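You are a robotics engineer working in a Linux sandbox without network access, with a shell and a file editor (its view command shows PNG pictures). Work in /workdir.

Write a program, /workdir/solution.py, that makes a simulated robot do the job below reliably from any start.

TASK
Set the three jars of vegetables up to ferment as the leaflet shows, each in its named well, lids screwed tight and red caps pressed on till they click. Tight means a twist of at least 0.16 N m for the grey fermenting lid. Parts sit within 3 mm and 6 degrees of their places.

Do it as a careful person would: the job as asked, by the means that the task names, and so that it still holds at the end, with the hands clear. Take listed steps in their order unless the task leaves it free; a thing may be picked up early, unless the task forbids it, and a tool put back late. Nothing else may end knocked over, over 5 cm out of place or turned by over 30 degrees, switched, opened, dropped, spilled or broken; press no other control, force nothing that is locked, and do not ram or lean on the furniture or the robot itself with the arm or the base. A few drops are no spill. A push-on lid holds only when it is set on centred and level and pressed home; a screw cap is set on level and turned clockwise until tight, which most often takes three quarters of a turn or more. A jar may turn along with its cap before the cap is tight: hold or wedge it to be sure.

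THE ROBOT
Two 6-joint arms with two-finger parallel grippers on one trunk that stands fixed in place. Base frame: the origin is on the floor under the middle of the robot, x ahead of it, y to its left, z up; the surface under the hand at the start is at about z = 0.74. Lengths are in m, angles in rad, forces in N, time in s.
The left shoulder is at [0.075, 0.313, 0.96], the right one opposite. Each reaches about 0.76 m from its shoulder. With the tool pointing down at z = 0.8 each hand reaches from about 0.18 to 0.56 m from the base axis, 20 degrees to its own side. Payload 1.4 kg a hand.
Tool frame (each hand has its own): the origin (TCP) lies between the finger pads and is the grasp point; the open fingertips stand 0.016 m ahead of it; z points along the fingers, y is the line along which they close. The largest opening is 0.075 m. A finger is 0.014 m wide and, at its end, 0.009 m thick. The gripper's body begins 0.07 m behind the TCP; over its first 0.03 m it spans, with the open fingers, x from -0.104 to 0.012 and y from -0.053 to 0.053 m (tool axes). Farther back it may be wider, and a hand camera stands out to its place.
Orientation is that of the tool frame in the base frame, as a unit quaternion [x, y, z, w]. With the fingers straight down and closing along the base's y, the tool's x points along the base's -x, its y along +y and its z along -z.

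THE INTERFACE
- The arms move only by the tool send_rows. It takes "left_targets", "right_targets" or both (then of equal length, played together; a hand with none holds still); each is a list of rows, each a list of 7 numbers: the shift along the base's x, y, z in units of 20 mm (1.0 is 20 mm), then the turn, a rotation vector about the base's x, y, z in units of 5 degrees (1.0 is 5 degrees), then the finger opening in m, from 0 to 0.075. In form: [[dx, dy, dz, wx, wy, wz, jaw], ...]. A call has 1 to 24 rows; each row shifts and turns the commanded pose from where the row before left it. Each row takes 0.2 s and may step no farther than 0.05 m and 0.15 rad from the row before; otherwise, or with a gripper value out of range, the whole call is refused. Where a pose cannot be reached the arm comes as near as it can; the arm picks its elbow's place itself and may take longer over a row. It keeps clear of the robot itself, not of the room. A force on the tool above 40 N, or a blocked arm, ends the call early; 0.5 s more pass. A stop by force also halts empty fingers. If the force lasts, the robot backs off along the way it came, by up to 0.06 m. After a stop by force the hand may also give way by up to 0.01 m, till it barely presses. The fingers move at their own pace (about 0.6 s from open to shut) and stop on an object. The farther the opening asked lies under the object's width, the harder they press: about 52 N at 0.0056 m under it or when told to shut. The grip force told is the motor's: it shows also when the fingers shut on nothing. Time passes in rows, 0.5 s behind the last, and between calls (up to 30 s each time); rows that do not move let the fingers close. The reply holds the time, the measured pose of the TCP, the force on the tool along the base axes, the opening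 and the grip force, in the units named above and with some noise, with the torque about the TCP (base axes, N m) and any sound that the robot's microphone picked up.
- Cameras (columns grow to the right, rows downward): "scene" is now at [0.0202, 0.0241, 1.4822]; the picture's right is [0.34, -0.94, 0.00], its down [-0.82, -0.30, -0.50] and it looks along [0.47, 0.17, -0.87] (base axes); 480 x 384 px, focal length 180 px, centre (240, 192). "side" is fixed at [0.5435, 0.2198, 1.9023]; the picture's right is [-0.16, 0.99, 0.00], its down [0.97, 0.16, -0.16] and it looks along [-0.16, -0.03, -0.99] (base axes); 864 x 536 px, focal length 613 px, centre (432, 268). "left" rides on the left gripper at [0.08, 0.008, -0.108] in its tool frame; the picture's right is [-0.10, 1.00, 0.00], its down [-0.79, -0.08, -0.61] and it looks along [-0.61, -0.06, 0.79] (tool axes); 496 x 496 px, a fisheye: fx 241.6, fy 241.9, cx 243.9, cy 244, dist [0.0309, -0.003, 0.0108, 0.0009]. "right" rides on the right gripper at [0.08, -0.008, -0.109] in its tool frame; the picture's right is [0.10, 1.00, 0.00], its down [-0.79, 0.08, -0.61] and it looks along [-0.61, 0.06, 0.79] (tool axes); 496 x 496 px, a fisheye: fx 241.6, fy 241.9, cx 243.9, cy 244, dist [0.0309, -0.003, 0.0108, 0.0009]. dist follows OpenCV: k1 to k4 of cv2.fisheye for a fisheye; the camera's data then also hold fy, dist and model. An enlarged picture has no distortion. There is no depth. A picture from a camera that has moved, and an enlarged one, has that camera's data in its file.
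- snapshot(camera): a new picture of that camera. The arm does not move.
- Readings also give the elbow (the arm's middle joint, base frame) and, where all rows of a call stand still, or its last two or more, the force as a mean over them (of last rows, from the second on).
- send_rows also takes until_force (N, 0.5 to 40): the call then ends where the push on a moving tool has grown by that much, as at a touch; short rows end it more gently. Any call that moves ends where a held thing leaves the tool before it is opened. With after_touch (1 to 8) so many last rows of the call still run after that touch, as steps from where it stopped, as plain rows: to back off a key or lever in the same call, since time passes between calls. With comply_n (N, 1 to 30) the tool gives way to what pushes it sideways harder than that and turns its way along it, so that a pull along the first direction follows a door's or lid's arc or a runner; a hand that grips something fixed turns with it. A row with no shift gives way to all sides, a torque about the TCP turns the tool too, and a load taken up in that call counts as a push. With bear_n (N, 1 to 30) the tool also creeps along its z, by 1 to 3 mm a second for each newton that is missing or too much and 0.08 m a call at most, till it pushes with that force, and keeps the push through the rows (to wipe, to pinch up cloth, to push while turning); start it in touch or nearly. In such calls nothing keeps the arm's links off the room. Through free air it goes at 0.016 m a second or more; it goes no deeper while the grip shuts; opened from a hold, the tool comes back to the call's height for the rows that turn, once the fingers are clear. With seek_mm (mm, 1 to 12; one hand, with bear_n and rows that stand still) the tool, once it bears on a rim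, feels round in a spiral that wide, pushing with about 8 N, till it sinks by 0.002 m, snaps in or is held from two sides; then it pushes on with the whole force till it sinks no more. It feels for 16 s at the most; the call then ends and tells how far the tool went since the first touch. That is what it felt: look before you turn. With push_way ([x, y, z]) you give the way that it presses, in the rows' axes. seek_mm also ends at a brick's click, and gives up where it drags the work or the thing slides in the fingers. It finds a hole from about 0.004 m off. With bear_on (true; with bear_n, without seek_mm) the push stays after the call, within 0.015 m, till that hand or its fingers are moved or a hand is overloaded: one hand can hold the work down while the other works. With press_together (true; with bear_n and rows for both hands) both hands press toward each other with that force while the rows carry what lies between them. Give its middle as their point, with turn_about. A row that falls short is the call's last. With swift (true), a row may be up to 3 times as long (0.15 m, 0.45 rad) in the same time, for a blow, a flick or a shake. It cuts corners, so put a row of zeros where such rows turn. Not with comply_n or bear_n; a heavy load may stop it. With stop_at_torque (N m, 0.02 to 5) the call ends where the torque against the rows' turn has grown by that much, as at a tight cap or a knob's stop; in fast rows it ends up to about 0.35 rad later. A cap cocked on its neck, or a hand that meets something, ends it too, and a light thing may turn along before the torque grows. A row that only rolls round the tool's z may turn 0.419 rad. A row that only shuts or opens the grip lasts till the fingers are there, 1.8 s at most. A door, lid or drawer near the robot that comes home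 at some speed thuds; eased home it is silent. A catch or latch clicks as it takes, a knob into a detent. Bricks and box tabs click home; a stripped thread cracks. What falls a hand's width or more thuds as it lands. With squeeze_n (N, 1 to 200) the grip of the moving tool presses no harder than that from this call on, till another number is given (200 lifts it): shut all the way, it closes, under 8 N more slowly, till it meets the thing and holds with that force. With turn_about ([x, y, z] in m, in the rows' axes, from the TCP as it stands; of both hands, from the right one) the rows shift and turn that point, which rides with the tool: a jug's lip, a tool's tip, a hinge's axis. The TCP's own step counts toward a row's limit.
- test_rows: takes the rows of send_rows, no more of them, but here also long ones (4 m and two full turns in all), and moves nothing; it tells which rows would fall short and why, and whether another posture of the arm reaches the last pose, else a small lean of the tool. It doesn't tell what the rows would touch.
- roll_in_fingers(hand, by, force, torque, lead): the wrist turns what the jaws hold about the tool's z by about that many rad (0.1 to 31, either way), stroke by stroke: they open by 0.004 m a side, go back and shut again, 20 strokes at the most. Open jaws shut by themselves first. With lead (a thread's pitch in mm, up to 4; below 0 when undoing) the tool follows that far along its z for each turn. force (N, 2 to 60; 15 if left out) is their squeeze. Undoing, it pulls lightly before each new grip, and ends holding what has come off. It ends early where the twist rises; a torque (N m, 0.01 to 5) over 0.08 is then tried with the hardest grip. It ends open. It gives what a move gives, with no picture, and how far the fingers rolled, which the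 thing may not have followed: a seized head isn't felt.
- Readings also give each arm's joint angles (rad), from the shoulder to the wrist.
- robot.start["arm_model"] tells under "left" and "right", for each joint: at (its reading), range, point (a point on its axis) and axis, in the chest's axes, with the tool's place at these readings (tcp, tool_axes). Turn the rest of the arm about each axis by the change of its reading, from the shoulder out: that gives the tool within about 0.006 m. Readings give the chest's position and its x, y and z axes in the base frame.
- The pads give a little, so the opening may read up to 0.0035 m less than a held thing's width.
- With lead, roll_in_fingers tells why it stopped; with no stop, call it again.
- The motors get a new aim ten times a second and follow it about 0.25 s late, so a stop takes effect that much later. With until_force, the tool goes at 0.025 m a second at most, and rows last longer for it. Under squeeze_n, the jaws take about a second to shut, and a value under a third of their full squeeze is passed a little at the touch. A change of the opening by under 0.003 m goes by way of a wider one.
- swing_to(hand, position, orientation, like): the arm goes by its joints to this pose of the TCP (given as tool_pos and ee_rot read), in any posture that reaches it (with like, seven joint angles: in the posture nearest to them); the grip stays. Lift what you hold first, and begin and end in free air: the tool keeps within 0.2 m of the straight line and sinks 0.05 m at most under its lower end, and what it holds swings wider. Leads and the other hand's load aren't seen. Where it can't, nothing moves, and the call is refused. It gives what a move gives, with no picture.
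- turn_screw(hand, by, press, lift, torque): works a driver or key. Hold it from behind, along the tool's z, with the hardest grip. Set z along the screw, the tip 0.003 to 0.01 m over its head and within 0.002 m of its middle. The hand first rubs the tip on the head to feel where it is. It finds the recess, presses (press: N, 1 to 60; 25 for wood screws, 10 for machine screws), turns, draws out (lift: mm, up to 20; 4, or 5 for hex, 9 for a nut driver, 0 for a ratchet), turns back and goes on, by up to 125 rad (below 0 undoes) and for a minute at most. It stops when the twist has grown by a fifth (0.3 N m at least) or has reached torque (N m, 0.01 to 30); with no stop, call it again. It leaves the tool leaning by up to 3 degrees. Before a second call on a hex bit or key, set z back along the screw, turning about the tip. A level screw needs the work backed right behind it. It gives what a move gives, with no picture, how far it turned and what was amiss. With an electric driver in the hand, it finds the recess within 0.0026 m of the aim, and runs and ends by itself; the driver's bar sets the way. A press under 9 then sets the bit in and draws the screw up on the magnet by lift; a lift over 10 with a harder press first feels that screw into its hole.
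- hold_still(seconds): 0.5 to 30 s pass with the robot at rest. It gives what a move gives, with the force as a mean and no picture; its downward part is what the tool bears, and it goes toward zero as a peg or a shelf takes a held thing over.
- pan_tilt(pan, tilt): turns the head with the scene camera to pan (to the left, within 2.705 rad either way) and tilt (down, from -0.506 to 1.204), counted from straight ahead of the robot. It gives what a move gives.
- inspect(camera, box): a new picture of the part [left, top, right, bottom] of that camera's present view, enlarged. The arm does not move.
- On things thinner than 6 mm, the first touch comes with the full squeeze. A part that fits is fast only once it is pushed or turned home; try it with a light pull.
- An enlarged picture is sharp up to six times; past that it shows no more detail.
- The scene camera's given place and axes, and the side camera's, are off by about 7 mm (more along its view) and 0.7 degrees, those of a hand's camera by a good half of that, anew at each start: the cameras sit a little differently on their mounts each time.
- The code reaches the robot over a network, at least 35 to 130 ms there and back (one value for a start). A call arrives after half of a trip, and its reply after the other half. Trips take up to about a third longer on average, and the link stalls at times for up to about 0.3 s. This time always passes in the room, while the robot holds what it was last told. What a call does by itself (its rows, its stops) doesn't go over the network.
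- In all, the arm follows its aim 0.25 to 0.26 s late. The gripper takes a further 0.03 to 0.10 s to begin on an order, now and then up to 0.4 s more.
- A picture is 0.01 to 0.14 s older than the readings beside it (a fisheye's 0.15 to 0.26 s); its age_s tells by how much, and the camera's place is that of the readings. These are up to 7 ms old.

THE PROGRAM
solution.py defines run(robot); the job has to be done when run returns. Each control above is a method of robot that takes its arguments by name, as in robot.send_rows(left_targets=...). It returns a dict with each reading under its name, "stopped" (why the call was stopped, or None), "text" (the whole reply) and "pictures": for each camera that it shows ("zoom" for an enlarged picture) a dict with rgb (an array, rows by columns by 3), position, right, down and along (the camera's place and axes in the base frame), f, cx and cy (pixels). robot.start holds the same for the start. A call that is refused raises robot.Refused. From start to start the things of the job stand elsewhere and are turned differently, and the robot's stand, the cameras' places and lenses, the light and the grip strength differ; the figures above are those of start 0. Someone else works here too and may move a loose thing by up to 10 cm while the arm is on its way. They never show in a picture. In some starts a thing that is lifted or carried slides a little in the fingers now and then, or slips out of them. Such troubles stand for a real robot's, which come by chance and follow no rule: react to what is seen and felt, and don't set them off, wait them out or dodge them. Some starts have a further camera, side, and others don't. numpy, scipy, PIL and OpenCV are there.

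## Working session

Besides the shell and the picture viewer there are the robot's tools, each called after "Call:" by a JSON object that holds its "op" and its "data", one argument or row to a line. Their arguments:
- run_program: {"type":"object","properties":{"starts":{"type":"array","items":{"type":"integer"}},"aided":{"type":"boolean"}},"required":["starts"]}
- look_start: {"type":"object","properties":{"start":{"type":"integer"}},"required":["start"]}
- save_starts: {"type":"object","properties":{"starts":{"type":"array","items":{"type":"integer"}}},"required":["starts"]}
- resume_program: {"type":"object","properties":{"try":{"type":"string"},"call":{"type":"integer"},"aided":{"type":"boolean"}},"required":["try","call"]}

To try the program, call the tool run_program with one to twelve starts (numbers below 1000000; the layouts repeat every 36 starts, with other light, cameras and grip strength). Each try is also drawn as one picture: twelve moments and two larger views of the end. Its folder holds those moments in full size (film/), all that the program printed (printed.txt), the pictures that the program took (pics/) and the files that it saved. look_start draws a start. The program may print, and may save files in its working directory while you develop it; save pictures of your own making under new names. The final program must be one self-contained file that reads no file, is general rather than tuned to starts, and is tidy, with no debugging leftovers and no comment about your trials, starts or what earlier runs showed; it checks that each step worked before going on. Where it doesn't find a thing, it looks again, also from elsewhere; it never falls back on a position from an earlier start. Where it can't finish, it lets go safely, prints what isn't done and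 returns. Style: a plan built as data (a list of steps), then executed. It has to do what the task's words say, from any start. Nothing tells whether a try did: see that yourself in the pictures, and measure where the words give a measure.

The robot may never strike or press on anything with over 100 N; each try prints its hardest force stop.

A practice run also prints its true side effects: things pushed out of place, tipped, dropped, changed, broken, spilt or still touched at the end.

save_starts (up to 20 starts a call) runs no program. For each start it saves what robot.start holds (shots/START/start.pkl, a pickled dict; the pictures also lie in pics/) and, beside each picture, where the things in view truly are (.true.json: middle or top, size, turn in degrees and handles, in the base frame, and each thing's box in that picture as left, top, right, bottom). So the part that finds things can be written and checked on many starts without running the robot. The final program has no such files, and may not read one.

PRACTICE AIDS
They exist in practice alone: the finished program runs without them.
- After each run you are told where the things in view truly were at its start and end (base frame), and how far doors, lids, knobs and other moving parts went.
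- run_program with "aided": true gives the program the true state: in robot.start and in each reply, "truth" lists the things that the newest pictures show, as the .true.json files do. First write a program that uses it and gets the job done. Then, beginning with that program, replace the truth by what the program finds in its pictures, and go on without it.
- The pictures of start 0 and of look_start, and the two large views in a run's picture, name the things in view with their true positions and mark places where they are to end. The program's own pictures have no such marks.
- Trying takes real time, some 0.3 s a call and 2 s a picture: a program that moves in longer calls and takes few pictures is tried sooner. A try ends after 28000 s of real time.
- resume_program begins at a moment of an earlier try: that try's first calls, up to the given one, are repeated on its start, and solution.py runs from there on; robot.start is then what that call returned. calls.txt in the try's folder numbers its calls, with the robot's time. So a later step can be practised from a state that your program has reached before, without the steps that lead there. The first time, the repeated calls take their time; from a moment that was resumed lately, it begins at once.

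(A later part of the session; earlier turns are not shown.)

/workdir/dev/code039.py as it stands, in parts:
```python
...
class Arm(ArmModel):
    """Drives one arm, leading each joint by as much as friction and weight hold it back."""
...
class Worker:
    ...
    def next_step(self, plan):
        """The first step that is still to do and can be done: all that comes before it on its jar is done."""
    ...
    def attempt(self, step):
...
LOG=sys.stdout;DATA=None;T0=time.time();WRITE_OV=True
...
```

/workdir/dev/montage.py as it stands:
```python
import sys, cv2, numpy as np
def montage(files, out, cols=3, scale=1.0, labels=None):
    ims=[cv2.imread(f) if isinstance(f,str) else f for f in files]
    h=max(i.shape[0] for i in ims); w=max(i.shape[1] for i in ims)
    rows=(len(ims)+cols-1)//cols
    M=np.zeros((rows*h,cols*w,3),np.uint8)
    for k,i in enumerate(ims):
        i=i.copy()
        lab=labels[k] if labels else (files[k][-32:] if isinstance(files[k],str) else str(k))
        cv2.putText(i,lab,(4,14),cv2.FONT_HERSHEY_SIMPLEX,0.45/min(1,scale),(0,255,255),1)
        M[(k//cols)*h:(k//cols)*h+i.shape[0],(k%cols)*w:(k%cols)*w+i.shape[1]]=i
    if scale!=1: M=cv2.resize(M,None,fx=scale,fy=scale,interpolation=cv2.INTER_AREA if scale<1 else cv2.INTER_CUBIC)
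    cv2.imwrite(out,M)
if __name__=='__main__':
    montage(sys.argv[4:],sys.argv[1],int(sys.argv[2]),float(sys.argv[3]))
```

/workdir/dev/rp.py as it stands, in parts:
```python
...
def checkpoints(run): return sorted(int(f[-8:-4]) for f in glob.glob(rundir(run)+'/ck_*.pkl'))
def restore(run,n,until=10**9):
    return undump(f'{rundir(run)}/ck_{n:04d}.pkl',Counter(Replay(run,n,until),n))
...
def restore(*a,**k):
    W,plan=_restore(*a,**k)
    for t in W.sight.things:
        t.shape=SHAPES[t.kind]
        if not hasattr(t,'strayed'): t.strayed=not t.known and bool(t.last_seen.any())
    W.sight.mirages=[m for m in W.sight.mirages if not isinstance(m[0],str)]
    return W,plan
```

```bash
cd /workdir/dev && grep -n "^STEP" ../runs/039_start381/log.txt | sed -n 8,22p; n=$(grep -n "^STEP lid" ../runs/039_start381/log.txt | head -1 | cut -d: -f1); sed -n "$n,+125p" ../runs/039_start381/log.txt | cut -c1-190
```

```text
118:STEP jar for the carrot (recover) try 2 call 90 cpu 39 wall 290
121:STEP jar for the carrot  try 2 call 92 cpu 39 wall 295
128:STEP jar for the carrot (recover) try 3 call 97 cpu 41 wall 314
131:STEP jar for the carrot  try 3 call 99 cpu 41 wall 319
174:STEP weight for the kraut  try 0 call 141 cpu 51 wall 432
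203:STEP weight for the beet  try 0 call 168 cpu 57 wall 503
228:STEP weight for the carrot  try 0 call 191 cpu 62 wall 564
262:STEP lid for the kraut  try 0 call 225 cpu 67 wall 651
298:STEP lid for the kraut (recover) try 1 call 260 cpu 71 wall 747
310:STEP lid for the kraut  try 1 call 272 cpu 75 wall 769
344:STEP lid for the beet  try 0 call 307 cpu 77 wall 887
385:STEP lid for the beet (recover) try 1 call 348 cpu 82 wall 999
397:STEP lid for the beet  try 1 call 360 cpu 86 wall 1022
435:STEP lid for the beet (recover) try 2 call 395 cpu 89 wall 1131
446:STEP lid for the beet  try 2 call 406 cpu 94 wall 1155
STEP lid for the kraut  try 0 call 225 cpu 67 wall 651
PICK lid left at[377.3 589.2 753.8] cost 0.03 tilt 15 short 0.0 place False
  drv 227 l n24 at[377.6 584.8 803.0] miss[3.1 -3.3 0.3] F[-0.8 -1.1 1.5] Tz 0.06 w 75.1  
  look 228 lid:0.98 
  look 229 lid:0.85[-0.3 -0.1 0.3] 
  drv 230 l n6 at[376.5 585.5 760.1] miss[1.2 -1.5 -1.5] F[-0.2 -0.4 1.1] Tz 0.02 w 75.1  
  look 231 lid:0.84[-0.4 0.6 0.0] 
  drv 232 l n1 at[375.8 585.7 758.6] miss[0.6 -1.4 -1.0] F[-2.8 -2.0 0.5] Tz 0.01 w 75.1  
  drv 233 l n1 at[376.4 586.7 759.9] miss[1.3 -0.5 0.4] F[0.3 -0.2 -1.3] Tz -0.02 w 75.1  
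  drv 234 l n1 at[375.1 585.7 758.9] miss[-0.1 -1.5 -0.7] F[2.3 1.1 2.5] Tz 0.02 w 75.1  
  grip 235 (0.0,) -> 58.2 f 55.7 moved[-0.5 0.2 -0.3]
  drv 236 l n5 at[374.5 583.9 783.3] miss[-0.1 -2.0 -0.2] F[-0.6 0.1 -2.4] Tz -0.00 w 58.2  
  drv 237 l n18 at[423.4 364.4 903.8] miss[-2.0 1.6 4.8] F[0.1 0.1 0.5] Tz -0.00 w 58.2  
  look 238 sta:0.74 lid:0.86 wei:0.79 wei:0.77 flo:1.00 wei:0.60 flo:0.82 lid:0.74 jar:0.55 jar:0.70 wel:0.79 wel:0.85 jar:0.63 wel:0.77 air:0.54 
  look 239 jar:0.82[-0.9 -0.1 1.1] lid:0.84[0.4 0.1 -0.1] 
  drv 240 l n6 at[424.4 365.4 878.5] miss[-0.4 2.8 0.4] F[-2.4 -0.4 0.0] Tz -0.03 w 58.2  
  look 241 jar:0.93[-0.7 -0.5 1.1] lid:0.85[-0.1 -0.0 0.1] 
  drv 242 l n1 at[424.8 364.1 878.0] miss[-0.1 1.7 -0.2] F[-1.4 0.0 -0.7] Tz 0.02 w 58.2  
  drv 243 l n1 at[424.7 363.4 878.8] miss[-0.2 0.9 0.6] F[2.8 0.7 0.1] Tz 0.01 w 58.2  
  drv 244 l n3 at[425.3 362.8 867.5] miss[-0.0 0.3 0.2] F[-3.4 -0.9 -0.3] Tz 0.04 w 58.2 p0  foot 848.9 true [] jar []
  drv 245 l n7 at[425.5 362.7 864.7] miss[0.6 0.3 0.5] F[2.7 1.1 1.1] Tz 0.02 w 57.9 p0  foot 846.2 true [] jar []
  drv 246 l n3 at[424.7 362.6 863.3] miss[-0.8 -0.1 -1.4] F[-0.7 0.1 8.7] Tz -0.01 w 57.9 p8  foot 844.7 true [] jar []
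  drv 247 l n1 at[425.4 362.8 864.1] miss[0.7 0.2 0.9] F[-3.5 -1.0 -1.8] Tz 0.04 w 57.9 p0  foot 845.6 true [] jar []
  drv 248 l n11 at[426.2 369.6 862.5] miss[-0.0 3.0 -1.1] F[-1.1 -1.3 13.6] Tz 0.06 w 57.9 p14  foot 844.1 true [] jar []
  drv 249 l n11 at[432.8 370.6 861.9] miss[2.6 2.0 -1.1] F[-0.3 -0.6 15.6] Tz 0.05 w 57.9 p14  foot 843.9 true [] jar []
  drv 250 l n3 at[434.0 370.2 864.7] miss[3.8 1.6 1.7] F[3.4 1.4 1.3] Tz -0.04 w 57.9 p0  foot 846.6 true [] jar []
  grip 251 (0.075,) -> 74.8 f 0.1 moved[-1.4 -0.0 -0.2]
  drv 254 l n48 at[433.6 361.7 867.8] miss[-0.4 -0.1 1.4] F[-3.1 -0.2 -0.7] Tz -0.05 w 74.8  
  look 255 lid:0.77[-0.5 0.5 -0.6] 
  drv 256 l n11 at[430.9 364.6 870.9] miss[1.4 3.4 5.1] F[2.6 -0.4 -0.5] Tz -0.00 w 74.8  
  drv 257 l n2 at[431.3 362.4 872.0] miss[1.1 1.7 6.5] F[-2.4 0.0 0.5] Tz -0.02 w 74.8  
  drv 258 l n2 at[430.9 362.8 874.8] miss[0.1 2.3 9.4] F[-0.6 -0.6 0.1] Tz -0.04 w 74.8  
  drv 259 l n3 at[429.6 362.7 873.7] miss[-1.7 2.4 8.6] F[-4.1 0.0 -1.3] Tz -0.02 w 74.8  
  grip 260 (0.0,) -> 41.8 f 54.2 moved[4.4 2.4 2.1]
TROUBLE Hindered('the fingers shut to 0.0418 m on the lid') at ['fit:2386', 'drive_home:2321', 'screw_down:2300', 'regrip:2314', 'take_up:2154']
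PRINT lid for the kraut: the fingers shut to 0.0418 m on the lid
STEP lid for the kraut (recover) try 1 call 260 cpu 71 wall 747
  grip 261 (0.056799999999999996,) -> 57.1 f 0.7 moved[-1.0 -0.4 -0.6]
  drv 262 l n6 at[442.3 369.9 911.0] miss[9.3 5.2 7.5] F[4.4 0.0 0.0] Tz 0.03 w 56.8  
  drv 264 l n38 at[83.1 625.3 1026.1] miss[-3.3 6.7 11.3] F[-0.1 1.0 0.7] Tz 0.06 w 56.8  
  look 266 lea:0.97[-3.1 -0.8 4.8] sta:0.96[-0.8 -0.6 -0.6] rac:0.95[-0.2 0.9 0.3] 
  look 272 rac:0.98[-2.2 0.0 3.1] cap:0.98 cap:0.98 cap:1.00 flo:1.00 lid:0.96 air:0.77 air:0.81 air:0.83 
  look 272 lea:1.00 sta:0.86 wel:0.84 wel:0.86 wel:0.83 jar:0.85 jar:0.76 cap:0.98 flo:0.99 flo:0.97 wei:0.86 wei:0.62 lid:0.91 lid:0.98 lid:0.89 air:0.83 
  look 272 sta:0.98 lid:1.00 
  look 272 lea:1.00[-2.9 -0.8 -0.2] rac:0.99 lid:0.92 air:0.81 air:0.85 air:0.92 
  look 272 lea:0.98 sta:0.92 rac:1.00 wel:0.84 jar:0.86 jar:0.86 flo:0.97 wei:0.88 wei:0.72 lid:0.98 lid:0.92 air:0.86 
  look 272 lea:1.00 lid:1.00 
  SURVEY missing []
STEP lid for the kraut  try 1 call 272 cpu 75 wall 769
PICK lid left at[430.1 362.3 860.3] cost 0.20 tilt 15 short 0.0 place False
  drv 274 l n29 at[422.3 364.7 911.9] miss[-7.7 5.1 3.1] F[-1.7 -0.3 0.7] Tz -0.03 w 74.8  
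  look 275 sta:0.90 wei:0.99 lid:0.97 flo:0.99 jar:0.80 wel:0.91 
  drv 276 l n5 at[424.0 363.8 909.9] miss[-6.7 4.0 2.0] F[2.7 1.1 0.5] Tz 0.01 w 74.8  
  drv 277 l n3 at[428.5 360.5 908.9] miss[-2.3 1.1 1.0] F[-3.5 -0.1 -0.1] Tz -0.01 w 74.8  
  drv 278 l n9 at[429.4 362.3 867.5] miss[-1.2 2.6 0.5] F[-0.3 -0.6 0.3] Tz -0.02 w 74.8  
  look 279 lid:0.85[-0.1 0.8 -0.3] 
  drv 280 l n1 at[430.4 359.8 865.4] miss[-0.3 -0.0 0.4] F[-4.4 -0.5 -0.7] Tz 0.01 w 74.8  
  grip 281 (0.0,) -> 57.7 f 55.8 moved[0.7 0.0 -0.0]
  drv 282 l n8 at[434.8 361.6 864.5] miss[2.1 0.7 -0.8] F[-1.6 -0.6 14.9] Tz -0.10 w 57.7 p14  foot 844.6 true [] jar []
  drv 283 l n3 at[438.6 362.7 865.8] miss[3.6 1.0 1.4] F[-0.6 0.2 11.2] Tz -0.08 w 57.7 p8  foot 846.0 true [] jar []
  drv 284 l n1 at[441.4 363.3 867.4] miss[2.7 0.6 1.8] F[-2.3 -0.7 1.5] Tz -0.05 w 57.7 p0  foot 847.7 true [] jar []
  drv 285 l n11 at[436.7 357.1 865.0] miss[-1.7 -4.2 -1.9] F[0.6 0.8 15.1] Tz 0.10 w 57.7 p14  foot 845.2 true [] jar []
  drv 286 l n11 at[428.1 359.4 863.3] miss[-6.6 -2.6 -3.0] F[0.5 0.0 16.8] Tz 0.06 w 57.7 p14  foot 843.5 true [] jar []
  drv 287 l n11 at[425.5 365.1 862.4] miss[-7.8 0.0 -3.3] F[-0.6 -0.9 13.7] Tz 0.07 w 57.7 p14  foot 842.9 true [] jar []
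  drv 288 l n10 at[426.5 368.7 862.8] miss[-8.3 0.7 -2.5] F[1.7 0.5 18.0] Tz 0.06 w 57.7 p14  foot 843.7 true [] jar []
  drv 289 l n3 at[427.8 368.5 865.2] miss[-6.9 0.5 -0.1] F[1.5 0.2 -0.5] Tz 0.01 w 57.7 p0  foot 846.0 true [] jar []
  grip 290 (0.075,) -> 74.7 f 0.1 moved[6.0 1.9 0.2]
  drv 293 l n52 at[429.7 361.1 866.3] miss[-1.6 1.1 0.6] F[-0.2 0.3 0.0] Tz -0.01 w 74.7  
  look 294 lid:0.86[-0.1 0.5 -0.9] 
  drv 295 l n5 at[433.3 361.1 868.5] miss[1.4 0.7 3.8] F[3.1 -0.2 0.4] Tz 0.04 w 74.7  
  drv 296 l n2 at[432.3 361.1 867.0] miss[0.2 0.8 2.3] F[-1.9 -0.3 0.1] Tz -0.02 w 74.7  
  drv 297 l n1 at[433.3 360.2 866.2] miss[1.1 -0.1 1.5] F[-3.5 -1.3 -0.1] Tz -0.07 w 74.7  
  drv 298 l n1 at[431.5 360.8 865.6] miss[-0.8 0.5 0.9] F[-0.5 -0.3 0.2] Tz 0.02 w 74.7  
  grip 299 (0.0,) -> 58.5 f 55.4 moved[0.4 -0.0 -0.0]
  drv 300 l n1 at[430.7 360.5 866.2] miss[-1.2 -0.3 0.6] F[-2.8 0.3 -3.0] Tz -0.03 w 58.5 p0  foot 845.7 true [] jar []
  drv 301 l n11 at[424.8 358.7 863.7] miss[-3.6 -1.1 -1.4] F[2.0 1.5 12.3] Tz 0.09 w 58.5 p14  foot 843.2 true [] jar []
  drv 302 l n11 at[424.2 364.8 862.6] miss[-2.3 4.0 -1.6] F[0.1 -0.5 9.9] Tz 0.31 w 58.4 p14  foot 842.3 true [] jar []
  drv 303 l n6 at[423.1 362.2 858.0] miss[-3.1 0.5 -5.8] F[-0.8 -1.4 20.8] Tz 0.37 w 57.9 p30  foot 837.8 true [] jar []
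  drv 304 l n3 at[426.6 362.4 862.1] miss[0.5 0.6 -1.7] F[0.1 -0.6 0.2] Tz 0.05 w 57.9 p0  foot 841.9 true [] jar []
  grip 305 (0.0744,) -> 74.6 f 0.1 moved[-1.7 -0.5 -0.3]
  drv 306 l n9 at[422.2 361.9 917.3] miss[-2.5 0.3 3.1] F[-1.2 -0.2 -0.3] Tz 0.01 w 74.6  
  look 307 jar:0.95[-0.6 -0.3 0.4] lid:0.80[-0.3 0.1 -0.1] 
STEP lid for the beet  try 0 call 307 cpu 77 wall 887
PICK lid left at[433.1 35.5 754.0] cost 0.12 tilt 15 short 0.0 place False
  drv 309 l n40 at[414.2 27.8 800.5] miss[-16.1 -6.6 -2.2] F[0.1 0.1 0.9] Tz -0.03 w 74.6  
  look 310 sta:0.77 cap:0.84 flo:0.99 cap:0.90 lid:0.95 wei:0.80 jar:0.76 wel:0.74 air:0.62 air:0.62 
  look 311 lid:0.90[-0.5 0.1 1.0] 
  drv 312 l n7 at[418.7 39.9 795.5] miss[-11.6 4.4 -7.4] F[-2.8 2.0 0.5] Tz 0.00 w 74.6  
  drv 313 l n4 at[416.7 43.5 790.3] miss[-13.1 7.6 -12.8] F[2.3 -1.4 0.7] Tz -0.01 w 74.6  
  drv 314 l n6 at[418.5 42.8 792.9] miss[-10.8 6.7 -10.4] F[0.0 -0.2 -1.2] Tz 0.01 w 74.6  
  drv 315 l n5 at[421.3 41.8 795.1] miss[-7.9 5.7 -7.9] F[-0.5 -0.3 -0.9] Tz -0.03 w 74.6  
  drv 316 l n7 at[420.6 40.1 758.0] miss[-9.7 4.6 -4.1] F[-3.4 2.3 8.2] Tz -0.05 w 74.7  
  look 317 lid:0.80[0.2 0.3 -0.1] 
  drv 318 l n3 at[421.1 40.3 757.0] miss[-8.9 4.7 -3.1] F[-3.8 1.7 11.5] Tz -0.12 w 74.7  
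  drv 319 l n3 at[421.5 40.5 757.2] miss[-8.6 4.8 -3.0] F[-3.2 -0.4 11.2] Tz -0.10 w 74.7  
  drv 320 l n3 at[421.5 40.0 757.3] miss[-8.7 4.3 -2.9] F[-4.2 3.3 9.8] Tz -0.16 w 74.7  
  grip 321 (0.0,) -> 57.2 f 55.7 moved[0.5 0.0 0.2]
  drv 322 l n5 at[414.9 43.6 776.0] miss[-7.2 3.5 -6.5] F[0.6 0.1 -2.1] Tz 0.01 w 57.1  
  drv 324 l n29 at[419.6 259.3 898.4] miss[-0.4 -3.7 0.7] F[2.8 -0.6 -0.4] Tz 0.06 w 57.1  
  look 325 sta:0.77 lid:0.88 wei:0.68 lid:0.98 wei:0.57 flo:1.00 cap:0.99 flo:0.99 jar:0.57 jar:0.72 wel:0.75 wel:0.92 wel:0.71 air:0.55 air:0.65 
  look 326 jar:0.72[-0.4 0.3 0.6] lid:0.88[0.6 -0.2 -0.2] 
  drv 327 l n5 at[419.0 262.7 876.5] miss[0.8 -0.2 0.0] F[0.4 -0.2 0.5] Tz 0.08 w 57.1  
  look 328 jar:0.79[-0.5 -0.9 0.0] lid:0.88[0.4 -0.1 -0.2] 
  drv 329 l n3 at[416.6 263.6 876.7] miss[-1.4 0.9 0.1] F[-2.5 0.3 0.4] Tz 0.01 w 57.1  
  drv 330 l n1 at[417.2 262.5 876.4] miss[-0.9 -0.5 -0.2] F[-2.4 0.8 -0.7] Tz -0.01 w 57.1  
  drv 331 l n3 at[419.3 263.9 865.8] miss[0.7 0.9 -0.0] F[-2.8 -0.3 -0.2] Tz -0.02 w 57.1 p0  foot 848.6 true [] jar []
  drv 332 l n7 at[416.8 262.9 863.1] miss[-1.2 0.1 0.5] F[2.7 -0.2 2.8] Tz -0.04 w 57.1 p0  foot 846.1 true [] jar []
  drv 333 l n3 at[415.9 264.1 861.9] miss[-0.9 1.2 -1.2] F[1.4 -0.8 9.1] Tz -0.01 w 57.1 p8  foot 844.8 true [] jar []
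  drv 334 l n1 at[416.4 264.8 863.0] miss[0.5 0.7 1.1] F[1.4 -1.1 4.7] Tz 0.03 w 57.0 p0  foot 846.0 true [] jar []
  drv 335 l n11 at[423.5 277.8 860.9] miss[2.5 4.1 -1.7] F[-1.1 -0.4 19.2] Tz 0.05 w 57.0 p14  foot 844.2 true [] jar []
  drv 336 l n11 at[437.1 277.2 860.5] miss[6.0 1.3 -1.6] F[-0.5 0.2 16.6] Tz 0.08 w 57.0 p14  foot 844.6 true [] jar []
  drv 337 l n3 at[439.3 274.8 860.4] miss[6.1 -0.4 -1.6] F[-1.1 1.0 14.9] Tz 0.09 w 57.0 p14  foot 844.6 true [] jar []
  drv 338 l n3 at[439.3 275.1 862.7] miss[6.2 -0.1 0.8] F[1.7 0.3 1.4] Tz -0.02 w 57.0 p0  foot 846.9 true [] jar []
  grip 339 (0.075,) -> 74.9 f 0.0 moved[-3.2 0.0 -0.4]
  drv 342 l n49 at[432.4 261.5 867.7] miss[-1.6 1.0 1.0] F[-1.5 0.9 0.0] Tz -0.04 w 74.9  
  look 343 lid:0.80[-0.2 0.3 -0.5] 
  drv 344 l n11 at[430.2 262.6 870.0] miss[0.7 2.3 4.0] F[4.5 -1.0 -0.8] Tz 0.04 w 74.9  
  drv 345 l n2 at[431.2 259.3 872.6] miss[1.2 -0.6 6.9] F[-2.6 1.2 0.9] Tz -0.06 w 74.9  
  drv 346 l n2 at[429.9 260.6 874.1] miss[-0.6 0.9 8.6] F[-2.4 0.3 -0.8] Tz -0.02 w 74.9  
  drv 347 l n3 at[428.7 259.9 875.9] miss[-2.4 0.4 10.4] F[-2.7 1.4 -0.4] Tz 0.02 w 74.9  
  grip 348 (0.0,) -> 42.0 f 53.9 moved[7.6 -0.3 0.1]
TROUBLE Hindered('the fingers shut to 0.0420 m on the lid') at ['fit:2386', 'drive_home:2321', 'screw_down:2300', 'regrip:2314', 'take_up:2154']
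PRINT lid for the beet: the fingers shut to 0.0420 m on the lid
STEP lid for the beet (recover) try 1 call 348 cpu 82 wall 999
  grip 349 (0.057,) -> 57.0 f 0.4 moved[-2.7 0.3 -0.4]
  drv 350 l n6 at[446.7 259.3 909.7] miss[13.2 -0.6 5.8] F[-0.5 0.0 -0.7] Tz 0.01 w 56.7  
```

```bash
cd /workdir/dev && sed -n 70,135p ../runs/039_start381/log.txt | cut -c1-175; cat > w14.py <<'E'
import sys,rp
from rp import *
run,a,b=sys.argv[1],int(sys.argv[2]),int(sys.argv[3])
rp.LOG=LOG=open(os.devnull,'w')
n=max(c for c in checkpoints(run) if c<=a);W,plan=restore(run,n,b)
od=Arm.drive
def d(s,path,free=True,press=0.0):
    j0=s.joints.copy()
    try: return od(s,path,free,press)
    finally:
        if s.robot.n>=a:
            g=np.degrees
            print(s.robot.n,s.side[0],'goal',g(np.array(path[-1])).round(1),'miss',g(s.joints-path[-1]).round(2),'sag',g(s.sag[:6]).round(2),(s.sag[6:]*1000).round(1),'free' if free else '')
Arm.drive=d
np.set_printoptions(linewidth=250,suppress=True)
try:
    while step:=W.next_step(plan): W.attempt(step)
except End as e: print(e)
E
python w14.py 039_start381 226 322
```

```text
  look 47 jar:0.86[0.6 -1.2 0.1] 
  drv 48 l n1 at[477.0 603.6 823.8] miss[0.1 -0.8 -0.5] F[-2.6 -1.4 1.1] Tz -0.04 w 75.0  
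  grip 49 (0.0,) -> 56.3 f 55.6 moved[-0.1 -0.4 -0.0]
  drv 50 l n5 at[475.2 601.4 844.5] miss[-1.8 -1.7 -4.5] F[3.6 2.9 -3.4] Tz -0.01 w 56.3  
  drv 52 l n27 at[426.2 260.3 876.1] miss[-0.0 0.7 -0.4] F[0.0 -0.4 -1.1] Tz 0.03 w 56.3  
  look 53 sta:0.83 flo:1.00 cap:0.99 lid:0.90 wei:0.68 jar:0.78 jar:0.79 wel:0.89 wel:0.83 wel:0.98 air:0.58 air:0.65 
  look 54 wel:0.95[-0.6 -0.1 0.0] jar:0.78[-0.4 0.1 0.6] 
  drv 55 l n5 at[425.3 259.4 855.6] miss[-0.8 -0.8 0.2] F[0.4 -1.2 -1.3] Tz 0.04 w 56.3  
  look 56 wel:0.93[-0.2 0.4 0.3] jar:0.73[-0.2 0.0 0.2] 
  drv 57 l n3 at[426.7 259.4 844.0] miss[-1.3 0.1 -0.4] F[-3.0 -0.6 -2.4] Tz -0.02 w 56.3 p0  foot 759.9 true []
  drv 58 l n7 at[425.1 259.9 839.5] miss[-1.2 -0.3 5.9] F[-2.1 0.4 14.9] Tz -0.00 w 56.3 p0  foot 755.6 true []
  drv 59 l n3 at[425.1 259.1 840.5] miss[0.0 -0.8 1.0] F[-1.5 -0.2 3.2] Tz 0.00 w 56.3 p2  foot 756.6 true []
  drv 60 l n3 at[424.8 259.7 840.0] miss[-0.3 -0.2 0.5] F[-3.5 -0.4 4.2] Tz 0.01 w 56.3 p4  foot 756.1 true []
  drv 61 l n1 at[426.3 259.3 841.4] miss[1.5 -0.4 1.4] F[-3.2 -0.2 -2.5] Tz 0.01 w 56.3 p0  foot 757.5 true []
  look 62 wel:0.88[-0.5 -1.1 0.7] jar:0.86[-1.7 -0.2 -6.1] 
  grip 63 (0.0723,) -> 72.5 f 0.0 moved[-0.0 -0.0 -0.1]
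  drv 64 l n10 at[429.1 259.2 907.2] miss[2.4 -0.7 1.1] F[1.1 0.1 -1.2] Tz -0.00 w 72.5  
  look 65 wel:0.79[-0.6 -0.2 0.3] jar:0.89[-0.4 0.1 0.6] 
STEP jar for the carrot  try 0 call 65 cpu 30 wall 208
PICK jar left at[713.5 605.0 792.5] cost 2.32 tilt 70 short 0.0 place ('[325.0 690.0 740.0]', '[0.0 0.0 1.0]')
  drv 67 l n29 at[704.1 601.9 875.7] miss[0.6 1.4 3.0] F[-5.9 -3.1 0.3] Tz -0.04 w 72.5  
  look 68 jar:0.59 
  look 69 jar:0.65[1.2 0.6 0.4] 
  RESTS 70 jar False now 177@0/0.64 | 40@90/0.37 191@0/0.67 true tilt None
  drv 71 l n7 at[704.7 598.7 819.1] miss[0.2 -2.3 -0.7] F[-5.3 -2.2 1.6] Tz 0.05 w 72.5  
  look 72 jar:0.65[2.1 -1.8 0.9] 
  drv 73 l n1 at[706.2 601.0 819.4] miss[1.4 0.2 1.8] F[-5.6 -2.1 2.3] Tz 0.02 w 72.5  
  drv 74 l n1 at[704.6 600.7 817.0] miss[-0.2 -0.1 -0.7] F[3.6 2.2 -0.8] Tz -0.02 w 72.5  
  grip 75 (0.0,) -> 57.5 f 55.6 moved[-1.1 -0.8 -2.5]
  drv 76 l n4 at[696.8 596.5 822.8] miss[-6.7 -3.2 -17.0] F[3.2 2.1 -4.4] Tz 0.02 w 57.5  
  drv 78 l n38 at[323.0 683.2 842.5] miss[3.9 3.1 7.9] F[-2.1 -2.4 0.3] Tz 0.04 w 50.2  
  look 79  
  look 80 jar:none 
  look 81 jar:none 
  look 82 jar:none 
  drv 83 l n5 at[324.1 689.3 840.2] miss[5.8 8.9 21.8] F[-2.2 -4.7 7.3] Tz -0.02 w 50.2  
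TROUBLE Hindered('the left arm did not get where it should') at ['fit:2370', 'fetch:2364', 'relocate:2146', 'set_on_table:2183', 'glide:1359', 'drive:1329']
PRINT jar for the carrot: the left arm did not get where it should
STEP jar for the carrot (recover) try 1 call 83 cpu 36 wall 267
  grip 84 (0.0,) -> 50.2 f 54.5 moved[0.2 0.1 0.1]
  drv 85 l n9 at[315.9 676.6 856.2] miss[-8.5 -12.5 -29.3] F[-0.3 -0.3 -5.2] Tz -0.05 w 50.1  
STEP jar for the carrot  try 1 call 85 cpu 37 wall 272
  drv 86 l n6 at[316.4 677.7 881.1] miss[0.5 1.0 -0.1] F[0.2 -0.5 -4.8] Tz -0.01 w 50.1  
  drv 87 l n10 at[465.7 613.0 842.5] miss[0.1 5.2 8.0] F[-3.2 -2.4 2.6] Tz 0.02 w 50.1  
  look 88 wei:0.72[4.5 1.7 1.7] 
  look 89 jar:none 
  drv 90 l n5 at[473.4 615.6 838.0] miss[7.7 7.5 19.7] F[-5.6 -2.1 6.9] Tz -0.02 w 50.1  
PRINT jar for the carrot: the left arm did not get where it should
STEP jar for the carrot (recover) try 2 call 90 cpu 39 wall 290
  grip 91 (0.0,) -> 50.1 f 54.5 moved[0.1 0.0 0.1]
  drv 92 l n8 at[465.2 605.5 857.0] miss[-8.5 -9.8 -26.6] F[0.2 -0.4 -4.5] Tz 0.01 w 50.1  
STEP jar for the carrot  try 2 call 92 cpu 39 wall 295
  drv 93 l n5 at[465.2 604.9 882.0] miss[-0.1 -0.6 -0.0] F[0.9 0.1 -5.0] Tz 0.02 w 50.1  
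  drv 94 l n10 at[438.2 493.1 842.3] miss[3.4 3.5 7.7] F[2.0 1.9 -2.4] Tz -0.04 w 50.1  
  look 95 sta:0.79 lid:0.92 wei:0.81 wei:0.57 jar:0.48[-3.9 -0.4 1.2] 
  look 96 jar:none 
  drv 97 l n4 at[442.8 494.2 838.3] miss[8.3 4.5 19.8] F[-2.9 -0.2 6.7] Tz -0.00 w 50.1  
PRINT jar for the carrot: the left arm did not get where it should
STEP jar for the carrot (recover) try 3 call 97 cpu 41 wall 314
  grip 98 (0.0,) -> 50.1 f 54.9 moved[0.1 -0.0 0.1]
  drv 99 l n10 at[433.1 487.8 860.1] miss[-10.0 -6.2 -23.6] F[0.3 0.3 -5.6] Tz 0.02 w 50.1  
STEP jar for the carrot  try 3 call 99 cpu 41 wall 319
  drv 100 l n7 at[433.0 487.5 885.7] miss[-0.2 -0.2 0.5] F[-0.9 0.2 -4.2] Tz -0.02 w 50.1  
  drv 101 l n14 at[572.9 580.3 840.9] miss[3.1 1.0 6.3] F[-3.4 -2.6 3.1] Tz 0.02 w 50.1  
  look 102 jar:0.57[-13.5 -6.8 -23.4] 
  look 103 jar:0.66[-0.9 0.4 -0.5] 
227 l goal [41.8 40.8 89.4 34.6 -0.5  2.3] miss [-0.42 -0.25  0.39 -0.45 -0.3  -0.66] sag [-0.45  2.72 -4.31  5.75  0.05 -0.05] [ -5.6  -0.8 -14. ] free
230 l goal [41.6 45.4 91.9 27.6 -0.5  2. ] miss [-0.19 -0.02  0.47 -0.72 -0.07 -0.39] sag [-0.43  2.67 -4.45  6.08  0.05  0.06] [ -5.7  -0.2 -14.1] free
232 l goal [41.7 45.5 92.2 26.9 -0.6  1.7] miss [-0.15  0.18 -0.09  0.1  -0.11  0.01] sag [-0.4   2.65 -4.45  6.08  0.04  0.08] [ -5.9  -0.2 -13.9] free
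233 l goal [41.8 45.6 92.2 27.1 -0.7  1.7] miss [-0.14 -0.09  0.08 -0.21 -0.02 -0.05] sag [-0.39  2.67 -4.48  6.09  0.04  0.08] [ -6.1  -0.  -14. ] free
234 l goal [41.8 45.5 92.3 26.8 -0.7  1.7] miss [-0.15  0.1  -0.02  0.18  0.02  0.01] sag [-0.37  2.68 -4.49  6.1   0.04  0.09] [ -6.2   0.1 -14. ] free
236 l goal [41.5 42.6 91.3 31.1 -0.3  1.6] miss [-0.18  0.15 -0.26  0.62 -0.03  0.08] sag [-0.33  2.64 -4.52  5.79  0.04  0.1 ] [ -6.7   0.1 -14.2] free
237 l goal [ 9.8 22.5 95.5 47.2 -1.3  2.7] miss [ 0.44 -0.73 -0.08  0.68 -0.45  0.38] sag [-0.38  2.96 -4.46  5.53  0.32  0.09] [ -6.   -1.1 -15. ] free
240 l goal [ 9.6 23.8 98.7 42.9 -1.   2.5] miss [ 0.32  0.18 -0.37  0.43  0.15  0.43] sag [-0.44  2.96 -4.51  5.46  0.21 -0.01] [ -6.4  -1.7 -15.4] free
242 l goal [ 9.3 23.9 98.5 43.1 -0.7  3. ] miss [ 0.34  0.07 -0.06  0.   -0.23  0.1 ] sag [-0.48  2.98 -4.56  5.49  0.22 -0.04] [ -6.5  -2.2 -15.5] free
243 l goal [ 9.4 23.9 98.5 43.1 -0.9  3.1] miss [ 0.14 -0.13  0.05 -0.02 -0.01  0.12] sag [-0.49  3.01 -4.57  5.49  0.22 -0.04] [ -6.4  -2.4 -15.6] free
244 l goal [ 9.4 26.  97.9 43.1 -0.9  3.2] miss [ 0.06  0.01 -0.07  0.08 -0.03 -0.06] sag [-0.49  3.01 -4.57  5.49  0.22 -0.04] [ -6.4  -2.4 -15.6] 
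245 l goal [  9.5  24.9 100.3  40.3  -0.9   2.5] miss [-0.04  0.19 -0.4   0.32  0.08  0.29] sag [-0.49  3.01 -4.57  5.49  0.22 -0.04] [ -6.4  -2.4 -15.6] 
246 l goal [  9.5  25.1 100.   40.6  -0.9   2.8] miss [ 0.04  0.16  0.09  0.01 -0.1   0.04] sag [-0.49  3.01 -4.57  5.49  0.22 -0.04] [ -6.4  -2.4 -15.6] 
247 l goal [  9.5  25.3 100.   40.6  -1.    2.8] miss [ 0.02 -0.02 -0.18  0.09 -0.02  0.01] sag [-0.49  3.01 -4.57  5.49  0.22 -0.04] [ -6.4  -2.4 -15.6] 
248 l goal [ 10.   26.7  97.5  46.9 -12.3  54. ] miss [ 1.32  1.62 -2.22  2.38 -2.12  0.86] sag [-0.49  3.01 -4.57  5.49  0.22 -0.04] [ -6.4  -2.4 -15.6] 
249 l goal [ 10.3  30.6  91.6  61.4 -15.1 107. ] miss [ 1.59  5.   -7.39  7.29 -3.02  1.74] sag [-0.49  3.01 -4.57  5.49  0.22 -0.04] [ -6.4  -2.4 -15.6] 
250 l goal [ 10.3  30.6  91.6  61.4 -15.1 107. ] miss [ 1.5   4.81 -7.75  7.61 -3.    1.93] sag [-0.49  3.01 -4.57  5.49  0.22 -0.04] [ -6.4  -2.4 -15.6] 
254 l goal [  9.7  30.7  90.5  61.5  12.6 -97.8] miss [-1.75  4.57 -7.26  7.96  3.9  -1.55] sag [-0.    2.44 -4.59  4.96 -1.25  0.21] [ -9.4   2.  -16. ] free
256 l goal [  9.7  29.7  92.4  60.8  12.6 -97.7] miss [-0.78  3.18 -6.03  6.34  2.77 -0.97] sag [ 0.12  2.06 -4.62  4.41 -2.27  0.39] [-11.7   3.4 -16.1] free
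257 l goal [  8.4  33.7  86.4  67.2  15.4 -98.7] miss [-0.33  2.43 -5.14  5.31  1.25 -0.19] sag [ 0.15  1.81 -4.68  4.54 -2.27  0.4 ] [-13.4   3.8 -16.2] free
258 l goal [  7.8  37.2  81.1  72.5  16.7 -98.9] miss [-0.27  1.49 -4.3   4.69  1.36 -0.02] sag [ 0.17  1.66 -4.79  4.68 -2.27  0.41] [-14.7   4.1 -16.7] free
259 l goal [  7.1  40.5  76.3  77.2  18.  -98.9] miss [-0.18  1.57 -4.09  4.75  1.27 -0.14] sag [ 0.17  1.52 -4.94  4.85 -2.27  0.4 ] [-15.9   4.3 -17.2] free
lid for the kraut: the fingers shut to 0.0418 m on the lid
262 l goal [  6.9  40.7  67.5  86.9  19.9 -99.4] miss [-0.05  0.54 -2.89  0.6   1.49 -0.01] sag [ 0.19  1.62 -4.89  5.18 -2.27  0.41] [-17.2   4.2 -18.6] free
264 l goal [82.9  8.  86.1 71.6  0.1 -0.2] miss [ 1.92 -0.11 -2.29  0.35 -2.75  1.4 ] sag [-0.25  1.21 -3.82  5.79 -1.14  0.22] [-12.    6.4 -22.3] free
274 l goal [  9.1  25.9  87.8  62.9  13.2 -72.5] miss [-0.36  0.37 -1.2   2.89  2.86  0.19] sag [-0.16  1.09 -3.58  5.04 -2.4  -0.09] [-12.8   7.5 -23.7] free
276 l goal [  9.   26.1  87.9  62.6  13.3 -72.5] miss [ 0.01 -0.07 -0.33  1.76  1.64  0.19] sag [-0.15  1.11 -3.62  4.36 -3.19 -0.16] [-12.9   7.4 -24.4] free
277 l goal [  8.2  27.3  86.1  64.4  15.  -72.3] miss [ 0.02 -0.04 -0.17  0.68  0.41  0.01] sag [-0.15  1.14 -3.59  4.34 -3.19 -0.17] [-12.9   7.3 -24.5] free
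278 l goal [  9.   28.4  94.   54.2  13.3 -72.5] miss [ 0.12  0.34 -0.65  0.91  0.64 -0.03] sag [-0.18  1.11 -3.47  3.88 -3.53 -0.11] [-13.4   7.1 -24.3] free
280 l goal [  8.8  29.4  93.1  55.1  14.1 -72.5] miss [-0.02 -0.06  0.    0.11  0.05 -0.05] sag [-0.18  1.12 -3.47  3.88 -3.53 -0.11] [-13.4   7.1 -24.3] free
282 l goal [   9.2   32.8   87.7   67.    12.7 -109.4] miss [-0.04  2.99 -4.38  3.97  0.19 -0.22] sag [-0.18  1.12 -3.47  3.88 -3.53 -0.11] [-13.4   7.1 -24.3] 
283 l goal [   9.2   35.7   83.4   71.    12.9 -109.6] miss [ 0.02  2.65 -4.45  3.74  0.06 -0.35] sag [-0.18  1.12 -3.47  3.88 -3.53 -0.11] [-13.4   7.1 -24.3] 
284 l goal [   9.2   38.4   78.9   74.8   13.  -110. ] miss [ 0.05  2.33 -4.07  3.45 -0.07 -0.08] sag [-0.18  1.12 -3.47  3.88 -3.53 -0.11] [-13.4   7.1 -24.3] 
285 l goal [  6.6  33.4  86.5  58.2  17.9 -59.1] miss [ 0.12 -0.83  1.65 -1.21 -1.52 -0.71] sag [-0.18  1.12 -3.47  3.88 -3.53 -0.11] [-13.4   7.1 -24.3] 
286 l goal [ 6.1 25.3 99.8 38.8  9.  -6.9] miss [ 1.49 -2.24  3.9  -2.95 -4.23  0.4 ] sag [-0.18  1.12 -3.47  3.88 -3.53 -0.11] [-13.4   7.1 -24.3] 
287 l goal [  8.5  21.7 105.3  35.3  -8.   44.6] miss [ 3.4  -0.66  1.72 -0.16 -7.6   1.38] sag [-0.18  1.12 -3.47  3.88 -3.53 -0.11] [-13.4   7.1 -24.3] 
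288 l goal [ 11.7  24.7 100.2  48.9 -19.1  94.1] miss [ 3.7   2.9  -3.35  6.12 -7.57  2.75] sag [-0.18  1.12 -3.47  3.88 -3.53 -0.11] [-13.4   7.1 -24.3] 
289 l goal [ 11.7  24.7 100.2  48.9 -19.1  94.1] miss [ 3.67  2.44 -3.19  5.82 -7.68  3.  ] sag [-0.18  1.12 -3.47  3.88 -3.53 -0.11] [-13.4   7.1 -24.3] 
293 l goal [  9.4  30.1  91.6  61.3  12.7 -98.1] miss [ 0.03  1.84 -2.92  3.48  0.36 -0.25] sag [-0.22  0.59 -3.41  2.9  -3.83  0.07] [-16.5   6.6 -24.1] free
295 l goal [  9.5  30.5  91.6  60.9  12.7 -98. ] miss [-0.13  0.81 -2.14  2.18  0.45 -0.25] sag [-0.21  0.52 -3.26  2.4  -4.07  0.13] [-18.    6.7 -24.8] free
296 l goal [  9.3  31.8  89.6  63.1  13.1 -98.3] miss [ 0.14  0.18 -0.82  0.92 -0.07 -0.05] sag [-0.23  0.55 -3.18  2.35 -4.07  0.12] [-18.5   6.4 -25. ] free
297 l goal [  9.3  32.4  88.7  64.   13.1 -98.3] miss [-0.04  0.45 -1.05  0.94 -0.   -0.07] sag [-0.23  0.56 -3.12  2.31 -4.07  0.12] [-19.1   6.4 -25.2] free
298 l goal [  9.3  33.   87.8  65.   13.  -98.4] miss [ 0.05  0.04 -0.27  0.5   0.09  0.02] sag [-0.23  0.57 -3.11  2.3  -4.07  0.12] [-19.2   6.3 -25.2] free
300 l goal [  9.4  33.   87.5  65.4  13.1 -98.3] miss [-0.01 -0.15  0.11  0.21 -0.   -0.03] sag [-0.23  0.57 -3.11  2.3  -4.07  0.12] [-19.2   6.3 -25.2] 
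301 l goal [  8.3  28.4  94.7  49.6  12.1 -46.2] miss [ 0.35 -2.78  4.58 -4.29 -1.06  0.42] sag [-0.23  0.57 -3.11  2.3  -4.07  0.12] [-19.2   6.3 -25.2] 
302 l goal [  8.1  24.9 100.4  39.8   1.3   4.6] miss [ 2.01 -3.39  5.73 -6.3  -3.26  0.29] sag [-0.23  0.57 -3.11  2.3  -4.07  0.12] [-19.2   6.3 -25.2] 
303 l goal [  8.4  24.3 101.4  39.9  -5.4  29.9] miss [ 2.82 -2.11  4.88 -5.28 -6.17  0.15] sag [-0.23  0.57 -3.11  2.3  -4.07  0.12] [-19.2   6.3 -25.2] 
304 l goal [  8.4  24.3 101.4  39.9  -5.4  29.9] miss [ 2.73 -2.64  4.78 -5.67 -6.34  1.02] sag [-0.23  0.57 -3.11  2.3  -4.07  0.12] [-19.2   6.3 -25.2] 
306 l goal [ 11.1  18.   98.5  46.  -11.8  30.8] miss [ 2.84 -3.21  4.49 -4.21 -6.58  1.47] sag [-0.74  1.2  -3.06  3.3  -4.08 -0.03] [-15.5   3.6 -23.3] free
309 l goal [-34.6  48.2  76.4  44.8   8.5 -40.9] miss [-1.26 -3.21  6.53 -4.8  -1.45 -0.44] sag [ 0.16  1.35 -2.44  3.94 -2.8   0.17] [-10.7   1.2 -23.6] free
312 l goal [-34.5  47.8  76.9  44.4   8.6 -40.7] miss [-0.34 -2.    5.46 -3.48 -0.03 -0.3 ] sag [ 0.4   1.68 -2.46  4.61 -2.79  0.37] [ -9.3  -0.4 -24.4] free
313 l goal [-34.4  46.   80.4  41.    8.6 -41. ] miss [-0.13 -0.39  3.76 -1.57 -0.02  0.01] sag [ 0.47  1.56 -2.68  4.81 -2.8   0.43] [ -8.5  -1.2 -24.6] free
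314 l goal [-34.4  45.1  82.   39.4   8.6 -41. ] miss [-0.07 -0.67  3.69 -1.86 -0.   -0.07] sag [ 0.52  1.54 -2.9   4.96 -2.81  0.48] [ -7.9  -1.8 -24.8] free
315 l goal [-34.4  44.3  83.7  37.5   8.6 -41.1] miss [-0.   -0.6   2.99 -1.62  0.06  0.06] sag [ 0.55  1.53 -3.1   5.07 -2.81  0.5 ] [ -7.5  -2.4 -24.9] free
316 l goal [-34.5  51.9  79.5  37.8   8.6 -40.8] miss [-0.06 -1.24  3.43 -1.65 -0.42  0.14] sag [ 0.57  1.56 -3.27  5.92 -2.82  0.42] [ -6.6  -3.  -26.5] free
318 l goal [-34.3  51.6  80.7  36.5   8.3 -40.7] miss [ 0.03 -0.63  1.97 -0.1  -0.47 -0.03] sag [ 0.56  1.44 -3.48  6.16 -2.81  0.41] [ -5.8  -3.5 -27.4] free
319 l goal [-34.1  51.5  80.8  36.4   7.9 -40.7] miss [-0.05 -0.43  1.52  0.38 -0.15 -0.04] sag [ 0.56  1.33 -3.62  6.31 -2.81  0.41] [ -5.2  -3.8 -27.9] free
320 l goal [-34.1  51.7  80.4  36.8   7.7 -40.8] miss [-0.03 -0.15  0.97  0.9  -0.37  0.14] sag [ 0.56  1.25 -3.7   6.38 -2.81  0.4 ] [ -4.7  -4.  -28. ] free
322 l goal [-34.1  48.8  80.1  41.6   7.4 -40.8] miss [-0.12  0.13  1.38 -0.25 -0.08  0.03] sag [ 0.59  0.99 -3.99  5.99 -2.81  0.41] [ -3.8  -4.3 -27.1] free
322 l goal [-5.2 22.1 96.3 48.6  0.1 -3.8] miss [-28.95  26.79 -14.78  -7.3    7.24 -36.97] sag [ 0.59  0.99 -3.99  5.99 -2.81  0.41] [ -3.8  -4.3 -27.1] free
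end
```

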